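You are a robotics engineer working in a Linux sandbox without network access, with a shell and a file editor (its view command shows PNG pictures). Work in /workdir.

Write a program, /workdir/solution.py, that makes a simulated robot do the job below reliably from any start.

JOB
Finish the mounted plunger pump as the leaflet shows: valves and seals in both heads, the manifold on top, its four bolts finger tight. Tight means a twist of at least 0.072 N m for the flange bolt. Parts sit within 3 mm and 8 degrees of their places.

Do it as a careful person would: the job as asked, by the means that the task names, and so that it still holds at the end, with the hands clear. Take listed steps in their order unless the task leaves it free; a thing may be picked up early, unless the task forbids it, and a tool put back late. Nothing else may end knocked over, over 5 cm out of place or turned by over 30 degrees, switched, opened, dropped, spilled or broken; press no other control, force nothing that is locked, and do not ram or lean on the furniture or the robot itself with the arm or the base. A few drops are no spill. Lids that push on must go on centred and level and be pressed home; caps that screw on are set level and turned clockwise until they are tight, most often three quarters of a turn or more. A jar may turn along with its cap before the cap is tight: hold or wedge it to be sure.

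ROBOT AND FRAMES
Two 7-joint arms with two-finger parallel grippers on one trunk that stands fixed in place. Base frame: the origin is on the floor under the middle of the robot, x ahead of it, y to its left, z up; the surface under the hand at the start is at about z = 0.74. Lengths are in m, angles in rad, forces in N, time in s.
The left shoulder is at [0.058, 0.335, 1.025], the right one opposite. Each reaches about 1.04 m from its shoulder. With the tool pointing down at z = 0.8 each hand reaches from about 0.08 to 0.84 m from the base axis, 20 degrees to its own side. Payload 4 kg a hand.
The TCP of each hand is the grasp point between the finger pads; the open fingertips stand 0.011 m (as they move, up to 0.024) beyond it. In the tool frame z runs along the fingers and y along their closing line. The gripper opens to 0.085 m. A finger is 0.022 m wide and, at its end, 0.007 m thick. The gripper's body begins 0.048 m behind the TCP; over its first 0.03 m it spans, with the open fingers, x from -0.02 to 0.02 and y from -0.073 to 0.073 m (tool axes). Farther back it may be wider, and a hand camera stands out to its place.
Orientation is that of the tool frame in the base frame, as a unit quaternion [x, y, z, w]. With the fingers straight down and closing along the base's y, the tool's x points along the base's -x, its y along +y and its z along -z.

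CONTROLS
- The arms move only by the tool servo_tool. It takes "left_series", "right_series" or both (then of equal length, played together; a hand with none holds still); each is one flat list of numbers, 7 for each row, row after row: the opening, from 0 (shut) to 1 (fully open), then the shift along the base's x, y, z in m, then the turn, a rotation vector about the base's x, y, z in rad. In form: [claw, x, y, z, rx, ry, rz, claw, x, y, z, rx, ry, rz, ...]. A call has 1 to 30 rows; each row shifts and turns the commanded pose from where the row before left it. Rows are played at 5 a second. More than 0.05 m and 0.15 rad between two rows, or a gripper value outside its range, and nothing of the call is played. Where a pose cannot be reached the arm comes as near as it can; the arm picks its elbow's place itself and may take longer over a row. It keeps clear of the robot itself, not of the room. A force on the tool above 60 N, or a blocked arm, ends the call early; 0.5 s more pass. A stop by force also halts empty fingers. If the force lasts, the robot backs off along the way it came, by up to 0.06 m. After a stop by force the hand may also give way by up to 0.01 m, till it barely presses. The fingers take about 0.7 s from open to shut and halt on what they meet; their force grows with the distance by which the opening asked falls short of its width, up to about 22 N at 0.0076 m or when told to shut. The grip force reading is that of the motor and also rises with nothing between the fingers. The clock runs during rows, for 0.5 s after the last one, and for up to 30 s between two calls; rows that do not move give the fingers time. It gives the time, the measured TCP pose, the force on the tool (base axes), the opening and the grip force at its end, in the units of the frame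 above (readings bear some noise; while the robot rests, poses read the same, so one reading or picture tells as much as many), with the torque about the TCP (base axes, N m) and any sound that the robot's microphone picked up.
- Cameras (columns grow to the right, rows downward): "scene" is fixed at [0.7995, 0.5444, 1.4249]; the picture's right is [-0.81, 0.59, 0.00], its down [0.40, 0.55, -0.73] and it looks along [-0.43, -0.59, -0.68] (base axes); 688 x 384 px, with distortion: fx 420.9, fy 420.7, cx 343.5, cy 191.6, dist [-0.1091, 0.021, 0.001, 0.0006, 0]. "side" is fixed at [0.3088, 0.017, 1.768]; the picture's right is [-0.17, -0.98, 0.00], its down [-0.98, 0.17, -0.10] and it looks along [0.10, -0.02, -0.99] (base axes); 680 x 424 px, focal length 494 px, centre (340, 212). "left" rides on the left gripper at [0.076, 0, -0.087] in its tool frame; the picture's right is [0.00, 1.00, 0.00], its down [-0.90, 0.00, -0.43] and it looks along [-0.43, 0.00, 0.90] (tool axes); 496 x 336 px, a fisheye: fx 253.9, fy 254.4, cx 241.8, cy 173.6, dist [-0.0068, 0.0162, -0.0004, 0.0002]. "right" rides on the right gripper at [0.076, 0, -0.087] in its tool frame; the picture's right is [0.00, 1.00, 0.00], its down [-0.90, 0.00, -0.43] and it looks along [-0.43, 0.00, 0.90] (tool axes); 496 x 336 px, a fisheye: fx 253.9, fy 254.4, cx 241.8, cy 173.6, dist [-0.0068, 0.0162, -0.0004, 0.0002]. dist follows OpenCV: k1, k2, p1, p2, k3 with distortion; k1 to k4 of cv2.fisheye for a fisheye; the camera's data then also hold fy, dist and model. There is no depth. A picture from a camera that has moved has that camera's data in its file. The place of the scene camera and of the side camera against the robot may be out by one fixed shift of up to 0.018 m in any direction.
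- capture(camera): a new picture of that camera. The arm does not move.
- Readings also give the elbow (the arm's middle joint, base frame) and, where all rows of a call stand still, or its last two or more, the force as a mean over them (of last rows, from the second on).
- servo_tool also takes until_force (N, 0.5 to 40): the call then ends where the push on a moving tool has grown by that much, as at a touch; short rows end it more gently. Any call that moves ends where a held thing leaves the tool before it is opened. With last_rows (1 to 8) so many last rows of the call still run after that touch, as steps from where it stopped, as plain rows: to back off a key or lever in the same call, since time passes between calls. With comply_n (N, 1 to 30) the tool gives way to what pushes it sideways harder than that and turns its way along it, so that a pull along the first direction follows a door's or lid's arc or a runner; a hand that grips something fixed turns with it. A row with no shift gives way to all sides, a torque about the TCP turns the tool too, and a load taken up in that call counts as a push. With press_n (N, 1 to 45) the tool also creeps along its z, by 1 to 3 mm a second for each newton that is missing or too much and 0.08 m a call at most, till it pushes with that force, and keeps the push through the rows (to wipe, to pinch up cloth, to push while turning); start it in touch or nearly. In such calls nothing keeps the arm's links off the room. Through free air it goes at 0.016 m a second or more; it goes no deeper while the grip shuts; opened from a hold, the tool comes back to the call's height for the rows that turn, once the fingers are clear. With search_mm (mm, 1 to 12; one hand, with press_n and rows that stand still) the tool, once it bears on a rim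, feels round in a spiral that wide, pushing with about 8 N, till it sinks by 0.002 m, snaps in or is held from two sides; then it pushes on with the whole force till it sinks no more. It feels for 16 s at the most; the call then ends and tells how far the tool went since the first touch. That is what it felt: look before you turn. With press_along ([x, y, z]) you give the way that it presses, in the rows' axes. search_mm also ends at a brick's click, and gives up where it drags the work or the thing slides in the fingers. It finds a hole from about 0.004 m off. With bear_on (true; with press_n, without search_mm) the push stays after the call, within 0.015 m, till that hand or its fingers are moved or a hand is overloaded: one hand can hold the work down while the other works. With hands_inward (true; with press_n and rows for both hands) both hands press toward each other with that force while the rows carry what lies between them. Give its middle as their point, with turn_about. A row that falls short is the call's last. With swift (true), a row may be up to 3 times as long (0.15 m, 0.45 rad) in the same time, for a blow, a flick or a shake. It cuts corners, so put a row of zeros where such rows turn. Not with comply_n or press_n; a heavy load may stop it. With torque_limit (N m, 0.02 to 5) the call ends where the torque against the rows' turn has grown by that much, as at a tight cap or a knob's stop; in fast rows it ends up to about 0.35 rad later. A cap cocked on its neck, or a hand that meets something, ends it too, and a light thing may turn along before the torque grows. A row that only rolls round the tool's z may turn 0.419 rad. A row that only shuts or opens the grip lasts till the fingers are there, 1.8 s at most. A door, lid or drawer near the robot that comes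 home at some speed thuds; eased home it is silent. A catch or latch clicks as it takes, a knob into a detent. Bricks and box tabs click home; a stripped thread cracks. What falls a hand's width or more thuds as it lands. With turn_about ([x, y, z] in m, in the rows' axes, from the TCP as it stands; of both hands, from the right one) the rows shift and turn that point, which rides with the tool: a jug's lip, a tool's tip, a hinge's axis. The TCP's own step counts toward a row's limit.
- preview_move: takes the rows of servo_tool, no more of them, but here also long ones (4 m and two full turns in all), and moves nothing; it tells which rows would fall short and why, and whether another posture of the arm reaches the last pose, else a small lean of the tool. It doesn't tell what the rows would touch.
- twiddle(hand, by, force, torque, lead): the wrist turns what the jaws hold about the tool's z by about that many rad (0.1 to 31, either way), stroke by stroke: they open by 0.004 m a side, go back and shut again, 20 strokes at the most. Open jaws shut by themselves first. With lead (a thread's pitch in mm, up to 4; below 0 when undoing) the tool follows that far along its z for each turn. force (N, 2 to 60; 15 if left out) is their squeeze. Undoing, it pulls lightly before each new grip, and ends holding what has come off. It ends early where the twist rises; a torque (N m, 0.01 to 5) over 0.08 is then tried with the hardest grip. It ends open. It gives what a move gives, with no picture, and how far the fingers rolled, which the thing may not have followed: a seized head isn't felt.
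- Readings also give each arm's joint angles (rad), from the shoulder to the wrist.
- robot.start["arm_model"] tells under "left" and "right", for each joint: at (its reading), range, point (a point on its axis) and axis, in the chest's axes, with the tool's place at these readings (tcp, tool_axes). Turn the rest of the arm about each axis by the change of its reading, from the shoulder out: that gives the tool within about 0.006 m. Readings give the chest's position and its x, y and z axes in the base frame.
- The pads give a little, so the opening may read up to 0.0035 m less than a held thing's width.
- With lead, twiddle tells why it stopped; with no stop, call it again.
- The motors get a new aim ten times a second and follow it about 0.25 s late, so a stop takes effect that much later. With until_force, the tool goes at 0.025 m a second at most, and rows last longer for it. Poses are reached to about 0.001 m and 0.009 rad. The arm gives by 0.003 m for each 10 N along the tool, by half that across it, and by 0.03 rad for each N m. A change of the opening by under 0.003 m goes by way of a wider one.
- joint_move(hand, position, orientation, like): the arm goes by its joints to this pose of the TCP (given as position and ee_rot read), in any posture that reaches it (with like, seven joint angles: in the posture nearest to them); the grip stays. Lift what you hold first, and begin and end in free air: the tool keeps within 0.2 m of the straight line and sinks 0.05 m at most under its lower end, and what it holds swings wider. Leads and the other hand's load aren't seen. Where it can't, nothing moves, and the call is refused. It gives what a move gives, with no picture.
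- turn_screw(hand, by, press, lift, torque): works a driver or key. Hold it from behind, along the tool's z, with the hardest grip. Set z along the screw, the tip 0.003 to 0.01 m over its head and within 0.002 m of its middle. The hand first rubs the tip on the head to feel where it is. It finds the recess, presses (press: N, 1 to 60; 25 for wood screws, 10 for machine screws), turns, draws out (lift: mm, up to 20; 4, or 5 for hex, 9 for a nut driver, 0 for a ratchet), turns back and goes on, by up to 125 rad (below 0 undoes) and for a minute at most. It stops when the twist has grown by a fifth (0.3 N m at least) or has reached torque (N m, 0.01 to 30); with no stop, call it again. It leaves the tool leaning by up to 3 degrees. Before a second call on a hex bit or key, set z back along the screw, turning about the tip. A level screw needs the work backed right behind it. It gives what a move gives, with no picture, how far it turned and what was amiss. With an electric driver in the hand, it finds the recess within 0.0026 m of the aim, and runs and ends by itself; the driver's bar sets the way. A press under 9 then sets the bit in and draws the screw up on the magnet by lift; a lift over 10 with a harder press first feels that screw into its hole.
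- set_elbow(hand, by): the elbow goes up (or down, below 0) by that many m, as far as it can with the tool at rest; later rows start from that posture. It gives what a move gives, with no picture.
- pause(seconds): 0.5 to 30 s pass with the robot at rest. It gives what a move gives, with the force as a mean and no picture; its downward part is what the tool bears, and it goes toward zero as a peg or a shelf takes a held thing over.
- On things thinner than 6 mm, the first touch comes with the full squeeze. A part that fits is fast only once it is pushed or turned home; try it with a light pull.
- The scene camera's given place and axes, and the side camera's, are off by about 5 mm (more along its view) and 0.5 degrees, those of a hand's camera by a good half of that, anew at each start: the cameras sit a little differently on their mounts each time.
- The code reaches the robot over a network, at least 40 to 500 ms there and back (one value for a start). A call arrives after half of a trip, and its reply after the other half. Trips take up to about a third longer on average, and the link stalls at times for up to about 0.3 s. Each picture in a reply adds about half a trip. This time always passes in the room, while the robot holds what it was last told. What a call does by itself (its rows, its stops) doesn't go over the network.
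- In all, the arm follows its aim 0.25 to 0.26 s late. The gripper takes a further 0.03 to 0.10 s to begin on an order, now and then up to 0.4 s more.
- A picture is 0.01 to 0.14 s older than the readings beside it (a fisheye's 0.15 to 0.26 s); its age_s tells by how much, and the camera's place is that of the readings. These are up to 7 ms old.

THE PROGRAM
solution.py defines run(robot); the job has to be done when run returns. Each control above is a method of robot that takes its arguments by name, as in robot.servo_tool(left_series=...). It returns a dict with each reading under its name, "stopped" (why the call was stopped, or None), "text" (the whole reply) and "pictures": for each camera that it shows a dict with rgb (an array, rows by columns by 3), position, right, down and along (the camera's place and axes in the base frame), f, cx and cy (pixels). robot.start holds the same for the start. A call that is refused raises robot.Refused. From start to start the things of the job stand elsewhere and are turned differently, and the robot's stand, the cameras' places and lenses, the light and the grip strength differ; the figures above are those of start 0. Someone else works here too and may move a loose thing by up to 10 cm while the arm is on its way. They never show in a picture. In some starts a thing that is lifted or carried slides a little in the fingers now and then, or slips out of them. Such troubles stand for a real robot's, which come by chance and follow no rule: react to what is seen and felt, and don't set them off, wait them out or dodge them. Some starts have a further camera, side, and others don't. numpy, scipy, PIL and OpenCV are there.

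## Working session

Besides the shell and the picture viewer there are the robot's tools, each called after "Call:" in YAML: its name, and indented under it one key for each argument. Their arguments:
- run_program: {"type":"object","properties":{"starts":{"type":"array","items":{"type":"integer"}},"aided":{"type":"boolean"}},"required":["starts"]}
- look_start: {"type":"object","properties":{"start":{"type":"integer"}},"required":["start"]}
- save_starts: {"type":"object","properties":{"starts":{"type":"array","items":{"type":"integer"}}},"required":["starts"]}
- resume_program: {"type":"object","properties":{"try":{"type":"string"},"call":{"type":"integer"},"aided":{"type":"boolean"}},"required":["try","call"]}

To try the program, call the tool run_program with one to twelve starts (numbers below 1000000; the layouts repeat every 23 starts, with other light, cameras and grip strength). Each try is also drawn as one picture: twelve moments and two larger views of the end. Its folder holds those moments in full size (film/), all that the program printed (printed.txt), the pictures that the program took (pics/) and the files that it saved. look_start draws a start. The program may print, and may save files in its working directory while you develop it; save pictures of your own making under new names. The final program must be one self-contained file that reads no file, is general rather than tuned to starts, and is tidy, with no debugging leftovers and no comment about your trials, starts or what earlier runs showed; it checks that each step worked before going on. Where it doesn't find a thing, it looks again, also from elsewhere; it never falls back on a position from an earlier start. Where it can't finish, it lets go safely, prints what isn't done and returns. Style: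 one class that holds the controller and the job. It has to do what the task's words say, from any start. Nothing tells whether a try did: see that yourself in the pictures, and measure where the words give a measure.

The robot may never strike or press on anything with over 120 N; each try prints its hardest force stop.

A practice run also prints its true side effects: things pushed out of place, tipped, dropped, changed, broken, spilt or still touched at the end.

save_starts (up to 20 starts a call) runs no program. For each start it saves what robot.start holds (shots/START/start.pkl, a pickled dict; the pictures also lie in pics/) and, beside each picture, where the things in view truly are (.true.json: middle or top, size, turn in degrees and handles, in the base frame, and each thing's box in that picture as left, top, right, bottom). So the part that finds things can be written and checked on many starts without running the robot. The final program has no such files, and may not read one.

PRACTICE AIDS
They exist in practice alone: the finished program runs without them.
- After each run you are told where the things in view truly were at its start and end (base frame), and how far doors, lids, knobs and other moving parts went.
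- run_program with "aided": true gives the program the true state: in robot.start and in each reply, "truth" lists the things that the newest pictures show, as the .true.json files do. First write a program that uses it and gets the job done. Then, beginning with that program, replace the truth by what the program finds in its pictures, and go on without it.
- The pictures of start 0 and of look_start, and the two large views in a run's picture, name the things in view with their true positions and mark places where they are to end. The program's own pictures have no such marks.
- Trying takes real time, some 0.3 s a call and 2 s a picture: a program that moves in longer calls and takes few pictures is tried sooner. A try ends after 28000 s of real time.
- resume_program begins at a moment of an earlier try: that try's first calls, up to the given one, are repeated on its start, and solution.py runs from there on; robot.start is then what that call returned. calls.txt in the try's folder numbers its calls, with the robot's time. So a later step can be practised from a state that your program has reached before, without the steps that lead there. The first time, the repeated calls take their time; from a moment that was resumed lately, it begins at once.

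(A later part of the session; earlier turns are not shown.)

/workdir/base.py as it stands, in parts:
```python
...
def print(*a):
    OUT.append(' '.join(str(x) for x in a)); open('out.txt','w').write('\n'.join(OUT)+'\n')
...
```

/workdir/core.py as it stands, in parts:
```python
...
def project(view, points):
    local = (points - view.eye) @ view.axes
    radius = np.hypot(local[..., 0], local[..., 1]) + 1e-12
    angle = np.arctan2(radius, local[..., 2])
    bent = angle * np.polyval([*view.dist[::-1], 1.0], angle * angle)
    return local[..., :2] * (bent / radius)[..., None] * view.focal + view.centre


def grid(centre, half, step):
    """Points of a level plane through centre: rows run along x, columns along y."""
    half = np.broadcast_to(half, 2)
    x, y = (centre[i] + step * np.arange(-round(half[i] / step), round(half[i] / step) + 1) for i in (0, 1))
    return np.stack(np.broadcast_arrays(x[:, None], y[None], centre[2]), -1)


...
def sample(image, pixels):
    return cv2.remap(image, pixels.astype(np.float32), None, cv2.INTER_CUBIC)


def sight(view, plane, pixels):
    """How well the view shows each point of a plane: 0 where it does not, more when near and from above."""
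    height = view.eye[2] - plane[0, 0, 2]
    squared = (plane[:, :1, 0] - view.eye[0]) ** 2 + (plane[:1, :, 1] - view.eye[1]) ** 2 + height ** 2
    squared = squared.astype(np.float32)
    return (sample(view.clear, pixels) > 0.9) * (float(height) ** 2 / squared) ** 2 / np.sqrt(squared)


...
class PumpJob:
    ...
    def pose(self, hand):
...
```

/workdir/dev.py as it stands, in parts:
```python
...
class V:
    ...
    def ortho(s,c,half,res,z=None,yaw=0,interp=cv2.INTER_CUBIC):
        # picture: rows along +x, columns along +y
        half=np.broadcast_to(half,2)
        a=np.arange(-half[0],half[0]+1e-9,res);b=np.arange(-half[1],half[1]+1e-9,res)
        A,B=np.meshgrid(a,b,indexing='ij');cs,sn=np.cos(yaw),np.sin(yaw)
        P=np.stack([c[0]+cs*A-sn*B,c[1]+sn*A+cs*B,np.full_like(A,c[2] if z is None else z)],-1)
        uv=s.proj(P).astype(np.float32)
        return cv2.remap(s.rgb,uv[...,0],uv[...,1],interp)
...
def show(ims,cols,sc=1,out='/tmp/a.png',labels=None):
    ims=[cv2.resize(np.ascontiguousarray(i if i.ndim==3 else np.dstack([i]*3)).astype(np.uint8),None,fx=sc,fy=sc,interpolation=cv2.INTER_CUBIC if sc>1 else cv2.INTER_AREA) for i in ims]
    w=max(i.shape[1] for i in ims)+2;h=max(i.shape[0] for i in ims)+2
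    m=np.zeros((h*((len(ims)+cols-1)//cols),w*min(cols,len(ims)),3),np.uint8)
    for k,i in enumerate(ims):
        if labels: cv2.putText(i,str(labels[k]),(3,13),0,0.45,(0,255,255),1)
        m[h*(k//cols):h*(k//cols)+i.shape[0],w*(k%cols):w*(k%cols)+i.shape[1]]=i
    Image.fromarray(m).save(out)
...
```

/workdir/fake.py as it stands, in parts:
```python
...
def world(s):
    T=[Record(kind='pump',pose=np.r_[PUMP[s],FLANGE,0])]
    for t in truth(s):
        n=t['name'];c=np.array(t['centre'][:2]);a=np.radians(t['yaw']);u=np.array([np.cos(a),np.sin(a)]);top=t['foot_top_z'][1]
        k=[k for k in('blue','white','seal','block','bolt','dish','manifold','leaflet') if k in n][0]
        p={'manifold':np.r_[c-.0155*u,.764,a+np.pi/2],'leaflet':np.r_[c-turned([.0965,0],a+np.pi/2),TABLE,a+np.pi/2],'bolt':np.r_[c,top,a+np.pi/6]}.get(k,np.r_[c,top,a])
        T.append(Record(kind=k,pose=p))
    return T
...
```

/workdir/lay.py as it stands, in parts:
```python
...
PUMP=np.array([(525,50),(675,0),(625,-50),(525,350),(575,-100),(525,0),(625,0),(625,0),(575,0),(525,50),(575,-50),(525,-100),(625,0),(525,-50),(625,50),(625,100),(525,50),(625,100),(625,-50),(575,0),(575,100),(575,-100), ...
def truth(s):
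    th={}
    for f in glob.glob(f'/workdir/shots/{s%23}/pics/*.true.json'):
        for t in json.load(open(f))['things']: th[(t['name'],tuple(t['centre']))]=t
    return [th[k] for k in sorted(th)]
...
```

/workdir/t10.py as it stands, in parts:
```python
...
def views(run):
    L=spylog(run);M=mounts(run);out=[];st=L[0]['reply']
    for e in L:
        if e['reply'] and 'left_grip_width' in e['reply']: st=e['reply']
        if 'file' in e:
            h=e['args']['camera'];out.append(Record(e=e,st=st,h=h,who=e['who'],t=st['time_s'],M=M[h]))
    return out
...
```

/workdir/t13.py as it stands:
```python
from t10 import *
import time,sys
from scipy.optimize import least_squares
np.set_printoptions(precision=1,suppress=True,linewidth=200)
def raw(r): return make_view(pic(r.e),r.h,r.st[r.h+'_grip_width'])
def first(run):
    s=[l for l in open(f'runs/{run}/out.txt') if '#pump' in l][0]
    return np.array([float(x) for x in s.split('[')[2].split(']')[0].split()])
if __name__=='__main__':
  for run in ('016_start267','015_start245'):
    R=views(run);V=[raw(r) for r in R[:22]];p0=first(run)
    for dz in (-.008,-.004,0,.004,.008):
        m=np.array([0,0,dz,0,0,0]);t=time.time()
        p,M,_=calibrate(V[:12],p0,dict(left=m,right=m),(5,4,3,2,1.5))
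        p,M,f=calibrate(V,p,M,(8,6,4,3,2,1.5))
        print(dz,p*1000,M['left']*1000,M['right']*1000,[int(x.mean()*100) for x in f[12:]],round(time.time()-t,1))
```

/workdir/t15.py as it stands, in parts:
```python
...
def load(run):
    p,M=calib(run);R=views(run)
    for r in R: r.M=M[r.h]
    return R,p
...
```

```bash
cd /workdir && for r in runs/017_*; do echo $r; grep -E "fallen|err" $r/out.txt | sed -e "s/'box'.*//" | cut -c1-220; done
```

```text
runs/017_start276
[  227.3] #fallen {'name': 'blue suction valve', 'centre': [0.515, 0.269, 0.75], 'size': [0.015, 0.015, 0.02], 'yaw': 4.0, 'tilt': 180, 'foot_top_z': [0.74, 0.76]}
[  235.6] #fallen {'name': 'white delivery valve', 'centre': [0.588, 0.129, 0.749], 'size': [0.017, 0.017, 0.019], 'yaw': -76.0, 'tilt': 90, 'foot_top_z': [0.738, 0.759]}
[  242.3] #fallen {'name': 'black port seal', 'centre': [0.479, 0.223, 0.742], 'size': [0.025, 0.025, 0.005], 'yaw': -103.0, 'tilt': 0, 'foot_top_z': [0.74, 0.745]}
[  249.5] #fallen {'name': 'white delivery valve', 'centre': [0.354, 0.057, 0.749], 'size': [0.017, 0.017, 0.019], 'yaw': -180.0, 'tilt': 90, 'foot_top_z': [0.737, 0.76]}
runs/017_start281
[  226.4] #fallen {'name': 'blue suction valve', 'centre': [0.482, 0.177, 0.748], 'size': [0.015, 0.015, 0.02], 'yaw': 108.0, 'tilt': 90, 'foot_top_z': [0.738, 0.757]}
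[  233.8] #fallen {'name': 'white delivery valve', 'centre': [0.511, 0.212, 0.749], 'size': [0.017, 0.017, 0.019], 'yaw': -173.0, 'tilt': 90, 'foot_top_z': [0.737, 0.76]}
[  240.2] #fallen {'name': 'black port seal', 'centre': [0.497, 0.24, 0.752], 'size': [0.025, 0.025, 0.005], 'yaw': 159.0, 'tilt': 152, 'foot_top_z': [0.742, 0.762]}
[  245.7] #fallen {'name': 'white delivery valve', 'centre': [0.56, 0.104, 0.748], 'size': [0.017, 0.017, 0.019], 'yaw': -66.0, 'tilt': 90, 'foot_top_z': [0.737, 0.76]}
[  254.2] #fallen {'name': 'flange bolt', 'centre': [0.488, -0.075, 0.753], 'size': [0.015, 0.013, 0.042], 'yaw': -15.0, 'tilt': 85, 'foot_top_z': [0.742, 0.765]}
[  264.6] #fallen {'name': 'flange bolt', 'centre': [0.355, -0.306, 0.745], 'size': [0.015, 0.013, 0.042], 'yaw': -159.0, 'tilt': 85, 'foot_top_z': [0.734, 0.757]}
runs/017_start283
[  230.4] #fallen {'name': 'white delivery valve', 'centre': [0.581, 0.177, 0.748], 'size': [0.017, 0.017, 0.019], 'yaw': 60.0, 'tilt': 90, 'foot_top_z': [0.738, 0.758]}
[  237.6] #fallen {'name': 'black port seal', 'centre': [0.603, 0.208, 0.742], 'size': [0.025, 0.025, 0.005], 'yaw': 142.0, 'tilt': 180, 'foot_top_z': [0.74, 0.745]}
[  244.0] #fallen {'name': 'white delivery valve', 'centre': [0.545, 0.142, 0.749], 'size': [0.017, 0.017, 0.019], 'yaw': 153.0, 'tilt': 90, 'foot_top_z': [0.739, 0.758]}
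[  250.6] #fallen {'name': 'flange bolt', 'centre': [0.492, -0.213, 0.745], 'size': [0.015, 0.013, 0.042], 'yaw': 41.0, 'tilt': 85, 'foot_top_z': [0.734, 0.757]}
[  260.9] #fallen {'name': 'flange bolt', 'centre': [0.558, -0.18, 0.745], 'size': [0.015, 0.013, 0.042], 'yaw': -72.0, 'tilt': 85, 'foot_top_z': [0.734, 0.757]}
runs/017_start285
[  237.7] #fallen {'name': 'blue suction valve', 'centre': [0.53, 0.293, 0.748], 'size': [0.015, 0.015, 0.02], 'yaw': 156.0, 'tilt': 90, 'foot_top_z': [0.74, 0.755]}
[  244.9] #fallen {'name': 'white delivery valve', 'centre': [0.346, 0.411, 0.749], 'size': [0.017, 0.017, 0.019], 'yaw': -158.0, 'tilt': 90, 'foot_top_z': [0.738, 0.759]}
[  255.2] #fallen {'name': 'black port seal', 'centre': [0.496, 0.33, 0.751], 'size': [0.025, 0.025, 0.005], 'yaw': -2.0, 'tilt': 155, 'foot_top_z': [0.742, 0.761]}
[  261.4] #fallen {'name': 'flange bolt', 'centre': [0.338, -0.138, 0.745], 'size': [0.015, 0.013, 0.042], 'yaw': 132.0, 'tilt': 85, 'foot_top_z': [0.734, 0.757]}
runs/017_start289
[  243.3] #fallen {'name': 'blue suction valve', 'centre': [0.412, 0.169, 0.748], 'size': [0.015, 0.015, 0.02], 'yaw': 171.0, 'tilt': 90, 'foot_top_z': [0.74, 0.755]}
[  251.5] #fallen {'name': 'white delivery valve', 'centre': [0.353, 0.124, 0.748], 'size': [0.017, 0.017, 0.019], 'yaw': -167.0, 'tilt': 90, 'foot_top_z': [0.739, 0.758]}
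[  258.3] #fallen {'name': 'white delivery valve', 'centre': [0.574, 0.088, 0.749], 'size': [0.017, 0.017, 0.019], 'yaw': -101.0, 'tilt': 90, 'foot_top_z': [0.738, 0.759]}
[  268.4] #fallen {'name': 'flange bolt', 'centre': [0.53, -0.242, 0.745], 'size': [0.015, 0.013, 0.042], 'yaw': 154.0, 'tilt': 85, 'foot_top_z': [0.734, 0.757]}
runs/017_start296
[  155.4] #err the fingers met something on the way to the port seal
[  225.7] #fallen {'name': 'blue suction valve', 'centre': [0.571, 0.226, 0.748], 'size': [0.015, 0.015, 0.02], 'yaw': -80.0, 'tilt': 90, 'foot_top_z': [0.738, 0.757]}
[  233.4] #fallen {'name': 'white delivery valve', 'centre': [0.364, 0.322, 0.749], 'size': [0.017, 0.017, 0.019], 'yaw': -44.0, 'tilt': 90, 'foot_top_z': [0.738, 0.76]}
[  243.9] #fallen {'name': 'flange bolt', 'centre': [0.511, -0.092, 0.745], 'size': [0.015, 0.013, 0.042], 'yaw': -74.0, 'tilt': 85, 'foot_top_z': [0.734, 0.757]}
```

```bash
cd /workdir && cat > t20.py <<'EOF'
from t15 import *
import ast
DROPS=[os.path.basename(d) for d in sorted(glob.glob('runs/017_*'))]
def fallen(run):
    R,p=load(run);out=[]
    L=[(float(l[1:8]),ast.literal_eval(l.split('#fallen')[1].strip())) for l in open(f'runs/{run}/out.txt') if '#fallen' in l]
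    for i,(t,x) in enumerate(L):
        t1=L[i+1][0] if i+1<len(L) else 1e9
        out.append((x,[r for r in R if t+.05<r.t<=t1+.05 and r.who.startswith('capture<look')][:3]))
    O=[r for r in R if 'overview' in r.who][-12:]
    return p,O,out
if __name__=='__main__':
    ims=[];lab=[]
    for run in DROPS[int(sys.argv[1]):int(sys.argv[2])]:
        p,O,F=fallen(run);VO=[get(r) for r in O]
        for x,rs in F:
            c=np.array(x['centre']);P=grid(c,.03,.0004)
            vs=sorted(VO,key=lambda v:-sight(v,grid(c,.001,.001),project(v,grid(c,.001,.001))).mean())[:1]+[get(r) for r in rs]
            for v in (vs+vs)[:4]: ims.append(np.clip(sample(v.rgb,project(v,P)),0,255));lab.append(f"{run[-3:]} {x['name'][:5]} {x['yaw']:.0f} {x['tilt']}")
    show(ims,8,1,labels=lab)
EOF
python3 t20.py 0 3
```

```text
(no output)
```

View /tmp/a.png

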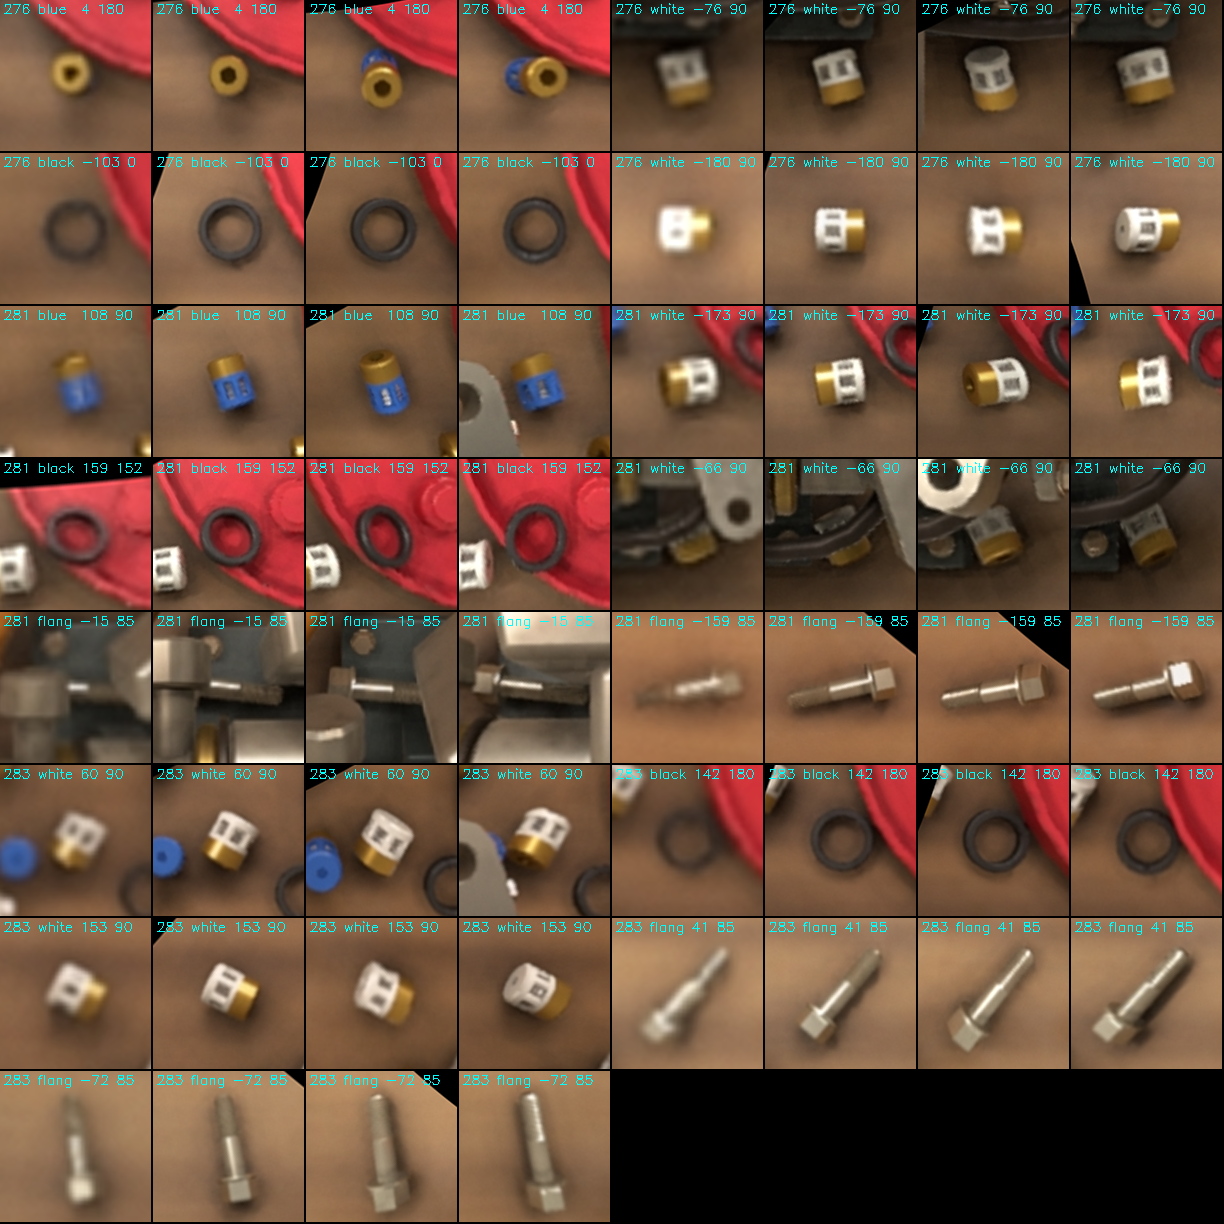

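```bash
cd /workdir && cat t18.py t19.py lay.py; ls shots/1 shots/1/pics; python3 -c "
from fake import *
for t in world(1): print(t.kind,t.pose.round(4))"; ls runs | grep -E "start(1|24|47|70|116|185|208|231|254|277)$"
```

```text
from fake import *
np.set_printoptions(precision=3,suppress=True,linewidth=200)
T=world(1);pump=T[0]
for t in T: print(t.kind,(t.pose[:2]-pump.pose[:2]),end='; ')
v=[t for t in T if t.kind=='white' and t.pose[1]<0][0]
maps=height_maps([t for t in T if t is not v]);sides=surface_points(v);res=[]
for deg in np.arange(0,360,7.5):
    u=turned([1,0,0],np.radians(deg))
    L=max([l for l in (0,.01,.02,.03,.04,.05) if l==0 or is_free(maps,sides+np.arange(.004,l+.001,.004)[:,None,None]*u)])
    if L<.02: continue
    pin=np.r_[(v.pose[:3]-u*(.0084+.004+.002))[:2],TABLE+.042+.006]
    room=max([m for m in MARGINS if height_at(maps[m],pin)<TABLE+.001],default=-1)
    best=(np.inf,)
    for g in carrying_grips('bolt',SIDE):
        if g.opening<.025: continue
        poses=grip_poses(pin,g,yaw_choices(g.hand,0,10));body=gripper_points(.0133)
        c=np.max([pose_costs(g.hand,poses+np.r_[u*l,0,0],body,body[:0],maps) for l in (0,.01,.02,.03)],0)+g.cost
        if c.min()<best[0]: best=(round(c.min(),1),round(c.min()-g.cost,1),g.hand,round(np.degrees(g.tilt)),g.offset,g.depth,round(np.degrees(poses[c.argmin(),3])))
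    print(deg,L,room,best,flush=True)
from fake import *
from scipy.ndimage import distance_transform_edt as edt
np.set_printoptions(precision=3,suppress=True,linewidth=200)
T=world(1);p=T[0].pose
w=min((t for t in T if t.kind=='white'),key=lambda t:np.linalg.norm((t.pose-p)[:2]))
# exact 3D clearance to the pump's prisms
def clear(Q):
    best=np.full(Q.shape[:-1],1.)
    for so,F in zip(SOL,FIELD):
        d=height_at(F,Q);dz=np.maximum(np.maximum(Q[...,2]-(p[2]+so.top),p[2]+so.underside-Q[...,2]),0)
        best=np.minimum(best,np.hypot(d,dz))
    return best.min(-1),(Q[...,2]-TABLE).min(-1)
SOL=[so for so in SOLIDS['pump'] if np.linalg.norm(so.outline+p[:2]-w.pose[:2],axis=1).min()<.05]
FIELD=[(edt(painted(1,[(so.outline+p[:2],0)]))*.001).astype(np.float32) for so in SOL]
out=[]
for tilt in np.radians([30,38,45,52,60,65,70,75,-45,-52,-60,-65,-70]):
  for gap in (.003,.002):
    B=gripper_points(.0168+2*gap);near=B[B[:,2]>-.11]
    for z in (.0125,.011,.0095):
      for reach in (.002,.004):   # how far the pad passes the axis at 16 mm height
        s=np.sign(tilt);t=abs(tilt)
        off=s*(reach-min((.016-z)/np.tan(t),.011*np.cos(t)))
        g=Record(tilt=tilt,offset=off,depth=.019-z)
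        yaws=np.radians(np.arange(0,90,3)+(180 if s<0 else 0));P=grip_poses(w.pose,g,yaws)
        c,_=clear(body_points(P,near));tb=(body_points(P,B)[...,2]-TABLE).min(-1)
        sl=[np.max([reach_slack(h,P+[0,0,0,k*2*np.pi,0]) for k in(-1,0,1)],0) for h in SIDE]
        for i in range(len(P)):
            if tb[i]>.0007: out.append((round(c[i]*1000,1),round(np.degrees(tilt)),gap,z,reach,round(np.degrees(yaws[i])),round(sl[0][i],3),round(sl[1][i],3),round(tb[i]*1000,1)))
out.sort(reverse=True);seen=set()
for o in out:
    k=(o[1],o[2],o[4])
    if k not in seen and max(o[6:8])>0 and o[0]>0: seen.add(k);print(*o)
import json,glob,numpy as np,cv2
PUMP=np.array([(525,50),(675,0),(625,-50),(525,350),(575,-100),(525,0),(625,0),(625,0),(575,0),(525,50),(575,-50),(525,-100),(625,0),(525,-50),(625,50),(625,100),(525,50),(625,100),(625,-50),(575,0),(575,100),(575,-100),(625,100)])/1000
def truth(s):
    th={}
    for f in glob.glob(f'/workdir/shots/{s%23}/pics/*.true.json'):
        for t in json.load(open(f))['things']: th[(t['name'],tuple(t['centre']))]=t
    return [th[k] for k in sorted(th)]
if __name__=='__main__':
    from dev import show
    ims=[]
    for s in range(23):
        sc=400;im=np.full((int(.85*sc),int(1.3*sc),3),235,np.uint8)
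        px=lambda x,y:(int((0.75-y)*sc),int((1.0-x)*sc))
        def rect(c,size,yaw,col,th=1):
            a=np.radians(yaw);u=np.array([np.cos(a),np.sin(a)]);v=np.array([-u[1],u[0]])
            P=[px(*(np.array(c[:2])+i*u*size[0]/2+j*v*size[1]/2)) for i,j in((1,1),(1,-1),(-1,-1),(-1,1))]
            cv2.polylines(im,[np.array(P)],True,col,th)
        p=PUMP[s];rect(p+[-.035,0],(.17,.12),0,(90,90,90));rect(p,(.07,.29),0,(90,90,90))
        n=0
        for t in truth(s):
            c=t['centre'];nm=t['name']
            if 'manif' in nm:
                rect(c,t['size'],t['yaw'],(255,120,0));a=np.radians(t['yaw']);cv2.circle(im,px(c[0]+.158*np.cos(a),c[1]+.158*np.sin(a)),6,(255,100,150),-1)
            elif 'leaf' in nm or 'block' in nm: rect(c,t['size'],t['yaw'],(150,110,40))
            elif 'dish' in nm: cv2.circle(im,px(*c[:2]),int(.084*sc),(220,0,0),1)
            else: cv2.circle(im,px(*c[:2]),4,{'blue':(0,0,255),'whit':(0,180,0),'blac':(0,0,0),'flan':(160,0,160)}[nm[:4]],-1);n+=1
        for y in(.33,-.33): cv2.circle(im,px(.06,y),int(.69*sc),(180,180,255),1)
        cv2.putText(im,f'{s} n={n}',(5,20),0,.6,(0,0,0),2);ims.append(im)
    show(ims[:12],3,1,'/tmp/a.png');show(ims[12:],3,1,'/tmp/b.png')
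shots/1:
pics
start.pkl

shots/1/pics:
000_left.json
000_left.png
000_left.true.json
000_right.json
000_right.png
000_right.true.json
000_scene.json
000_scene.png
000_scene.true.json
000_side.json
000_side.png
000_side.true.json
pump [0.675 0.    0.821 0.   ]
seal [ 0.58   0.353  0.756 -1.309]
seal [ 0.592  0.308  0.756 -1.309]
blue [ 0.409   0.047   0.76   -0.0349]
blue [ 0.772   0.237   0.76   -0.8378]
manifold [ 0.4883  0.0145  0.764  -0.0175]
block [ 0.605  -0.3     0.768  -1.5708]
bolt [ 0.417  -0.058   0.782  -1.1694]
bolt [ 0.555  -0.187   0.782   1.3614]
bolt [ 0.571  -0.101   0.782  -1.0472]
bolt [ 0.612  -0.181   0.782  -1.4137]
dish [ 0.548  0.32   0.753 -1.309]
white [ 0.563  -0.063   0.759  -1.6232]
white [0.787  0.336  0.759  1.6581]
007_start1
013_start116
014_start1
```

```bash
cd /workdir && cat > /tmp/v.py <<'EOF'
from dev import *
ims=[]
for c in ('side','scene','right'):
    v=load(f'shots/1/pics/000_{c}');ims.append(v.ortho(np.array([.6,-.04,.76]),.16,.0008))
show(ims,3,1)
EOF
PYTHONPATH=. python3 /tmp/v.py; tail -30 runs/014_start1/out.txt | cut -c1-250; python3 t19.py
```

```text
[    4.3] [[-0.042, 0.192, -0.045, 1.532, 0.005, 1.419, 2.538], [-0.04, 0.194, -0.045, 1.529, 0.009, 1.422, 2.541]]
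[   19.7] pump [ 0.673  -0.0015  0.821  -0.0175] 0.54
[   19.7] leaflet [0.818 0.068 0.74  0.   ] 0.94
[   67.3] pump [ 6.745e-01  7.000e-04  8.210e-01 -7.000e-04] [array([ 0.6,  0. , -2. , -1.5,  4.6, -0.8]), array([ 1.4,  0.3, -9.7,  0.7,  3.9,  3.9])] [67, 47, 48, 0, 0, 42, 54, 69, 93, 88, 47, 81, 45, 47, 48, 45, 48, 42, 48, 44, 44, 47]
[   67.3] block [ 0.604 -0.3    0.768  0.   ] 0.71
[   67.3] dish [0.5485 0.3195 0.753  0.    ] 0.71
[   67.3] manifold [ 0.487   0.015   0.764  -0.0175] 0.6
[   67.3] parts white [ 0.562 -0.062] 0.87 blue [0.407 0.047] 0.79 blue [0.771 0.236] 0.79 bolt [ 0.611 -0.18 ] 0.77 white [0.785 0.335] 0.77 bolt [ 0.554 -0.187] 0.73 seal [0.592 0.308] 0.71 seal [0.58  0.353] 0.68 bolt [ 0.569 -0.101] 0.68 bolt [ 0
[  104.2] 0 -0.121 [array([-1.2, -0.2, -1.3]), array([ 0.6, -0.3,  0.7]), array([ 0.4, -0.5, -0.8]), array([-0.2,  0.9,  0.3]), array([0.1, 0.2, 0.4])] reached 0.0 [-0.5 -1. ] [-0.3, 0.0, 0.6] stopped in row 5 (right hand): the force on the tool chan
[  111.6] 0.02 -0.121 [array([ 0.3, -0.6, -0.1]), array([0.4, 0.4, 0.1]), array([-0.9,  0.4, -0.4]), array([-0. , -0.1, -0.2]), array([0.5, 0.3, 1.2])] reached -0.1 [-0.  -0.6] [-0.4, -0.9, 0.1] stopped in row 5 (right hand): the force on the tool ch
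[  125.0] 0 0.121 [array([-0.6,  0.2, -1. ]), array([ 0.7, -0.3,  0.3]), array([-0.8,  0.1,  0.1]), array([ 0.4, -0. ,  0.3]), array([ 0.3, -0. ,  0.2])] reached -0.1 [-0.3  0.1] [0.4, 0.0, 0.2] stopped in row 5 (left hand): the force on the tool cha
[  138.1] -0.096 -0.085 [array([-0.2, -0.3, -0.5]), array([-0.2, -0. ,  0.5]), array([ 0.8, -0.3, -0.5]), array([-0.2,  0.2,  0.5]), array([-0.3, -0. , -0.6])] reached -27.2 [-0.1  0.6] [-0.1, -1.2, 0.4] stopped in row 5 (right hand): the force on th
[  146.1] -0.07 -0.106 [array([-0.1,  0.6, -0.6]), array([-0.2, -0.1, -0.6]), array([ 0.7, -0.7,  0.9]), array([ 0.1,  0.9, -0.4]), array([-0.7, -0.9,  0.4])] reached -40.8 [-0.1 -0.4] [0.1, -0.5, 0.4] stopped in row 8 (right hand): the force on the 
[  154.3] -0.121 -0.047 [array([-0.3, -0.2, -0.3]), array([-0.2, -0.3,  0.6]), array([ 0.2,  1. , -0.2]), array([ 0.9, -0.7, -0.4]), array([-0.2, -0.1,  0.7])] reached 14.0 [-0.6  0.1] [-1.1, -0.7, 0.9] stopped in row 5 (right hand): the force on the
[  163.1] 0 -0.152 [array([-0.4, -0.6, -0.1]), array([ 0. ,  0.6, -0.2]), array([0.9, 0.1, 0.6]), array([-0.4, -0.2, -0.4]), array([-0.1,  0.4, -0.3])] reached -14.3 [0.7 0.3] [0.1, 0.5, 1.8] stopped in row 8 (right hand): the force on the tool chang
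[  167.7] [[-0.464, 0.003, -0.03, 2.004, -0.002, 1.134, 2.005], [-0.264, -0.005, 0.178, 2.007, -0.002, 1.138, 2.016]]
2.0 -52 0.002 0.0095 0.002 219 0.04 0.098 0.8
2.0 -60 0.002 0.011 0.002 222 0.013 0.072 1.5
2.0 -65 0.003 0.011 0.002 225 -0.007 0.06 1.0
2.0 -65 0.002 0.011 0.002 228 -0.018 0.064 1.0
2.0 -70 0.002 0.0125 0.002 225 -0.014 0.045 2.2
1.9 -70 0.003 0.0125 0.002 228 -0.025 0.051 2.2
1.7 -65 0.002 0.011 0.004 231 -0.027 0.069 1.0
1.6 -70 0.002 0.0125 0.004 231 -0.034 0.056 2.2
1.3 38 0.002 0.0095 0.002 33 0.092 -0.019 2.7
1.3 -45 0.002 0.0095 0.002 216 0.066 0.124 1.7
1.0 38 0.002 0.0095 0.004 24 0.111 0.006 2.7
1.0 30 0.002 0.011 0.002 27 0.111 -0.003 5.5
1.0 -45 0.003 0.0095 0.002 219 0.056 0.125 1.7
1.0 -45 0.002 0.011 0.004 207 0.089 0.124 3.2
1.0 -52 0.003 0.0095 0.002 222 0.029 0.1 0.8
1.0 -52 0.002 0.011 0.004 210 0.076 0.096 2.3
1.0 -60 0.003 0.011 0.002 225 0.002 0.075 1.5
1.0 -60 0.002 0.011 0.004 210 0.063 0.064 1.5
1.0 -65 0.003 0.011 0.004 234 -0.036 0.073 1.0
1.0 -70 0.003 0.0125 0.004 234 -0.044 0.061 2.2
0.8 38 0.003 0.0095 0.002 36 0.083 -0.027 2.7
0.5 30 0.003 0.0095 0.002 30 0.107 -0.01 4.0
0.5 -60 0.003 0.011 0.004 231 -0.017 0.083 1.5
0.3 -52 0.003 0.0095 0.004 228 0.011 0.105 0.8Traceback (most recent call last):
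  File "/tmp/v.py", line 1, in <module>
    from dev import *
  File "/workdir/dev.py", line 1, in <module>
    import json,glob,numpy as np,cv2,os
ModuleNotFoundError: No module named 'cv2'
```

View /tmp/a.png

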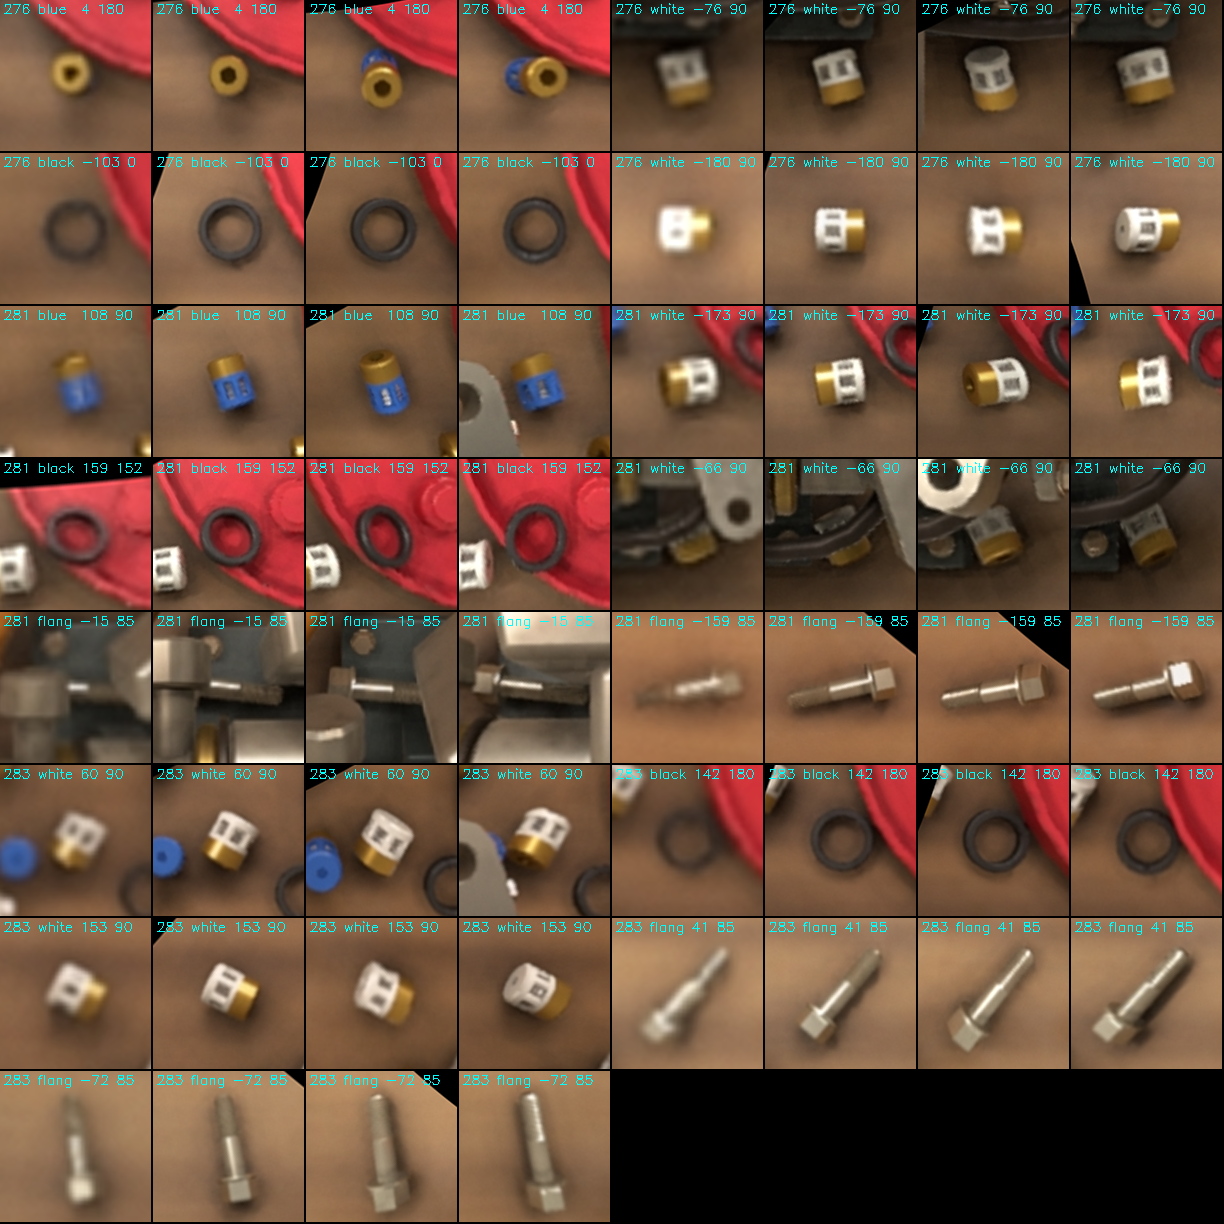

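```bash
cd /workdir && cat > t21.py <<'EOF'
from t15 import *
R=views('013_start116');c=np.array([.563,-.063,.759]);ims=[];lab=[]
for r in R[:60]:
    v=get(r);d=np.linalg.norm(v.eye-c);px=project(v,c)
    if d<.36 and 60<px[0]<430 and 50<px[1]<280 and sample(v.clear,px[None,None])[0,0]>.9:
        im=cv2.getRectSubPix(v.rgb,(int(26/d),int(26/d)),tuple(map(float,px)));ims.append(cv2.resize(im,(300,300),interpolation=cv2.INTER_CUBIC));lab.append(f'{r.t:.0f} {(v.eye-c).round(2)}')
print(len(ims));show(ims[:12],4,1,labels=lab)
EOF
python3 t21.py
```

```text
11
```

View /tmp/a.png

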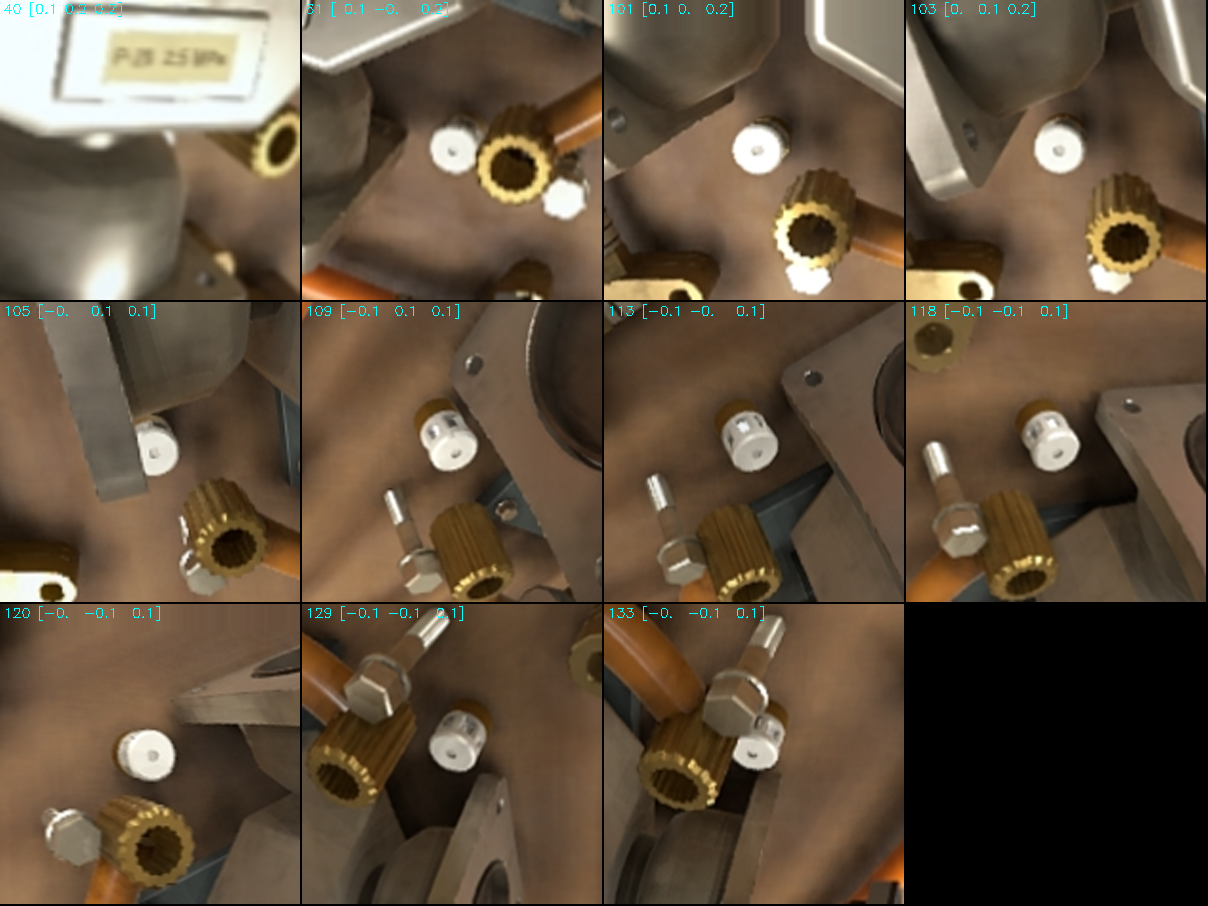

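```bash
cd /workdir && mkdir -p v1 && cp vis.py parts.py geo.py job.py v1/ && python3 - <<'EOF'
from lay import *
P=[]
for s in range(23):
    for t in truth(s):
        if 'leaf' in t['name']: continue
        P.append([*t['centre'][:2],*(np.array(t['centre'][:2])-PUMP[s])])
P=np.array(P);print(P.min(0),P.max(0))
EOF
cat > t22.py <<'EOF'
from t20 import *
ims=[];lab=[]
for run in ('017_start281','017_start283','017_start296'):
    p,O,F=fallen(run)
    for x,rs in F:
        if x['name'][0] in 'f' and x['centre'][2]<.75 or x['name'][:3]=='blu' or x['yaw'] in(153,-173):
            c=np.array(x['centre']);v=get(rs[0]);ims.append(np.clip(sample(v.rgb,project(v,grid(c,.025,.0002))),0,255));lab.append(f"{run[-3:]} {(v.eye-c).round(2)}")
show(ims,4,1,labels=lab)
EOF
python3 t22.py
```

```text
[ 0.267 -0.477 -0.272 -0.427] [0.787 0.677 0.133 0.442]
```

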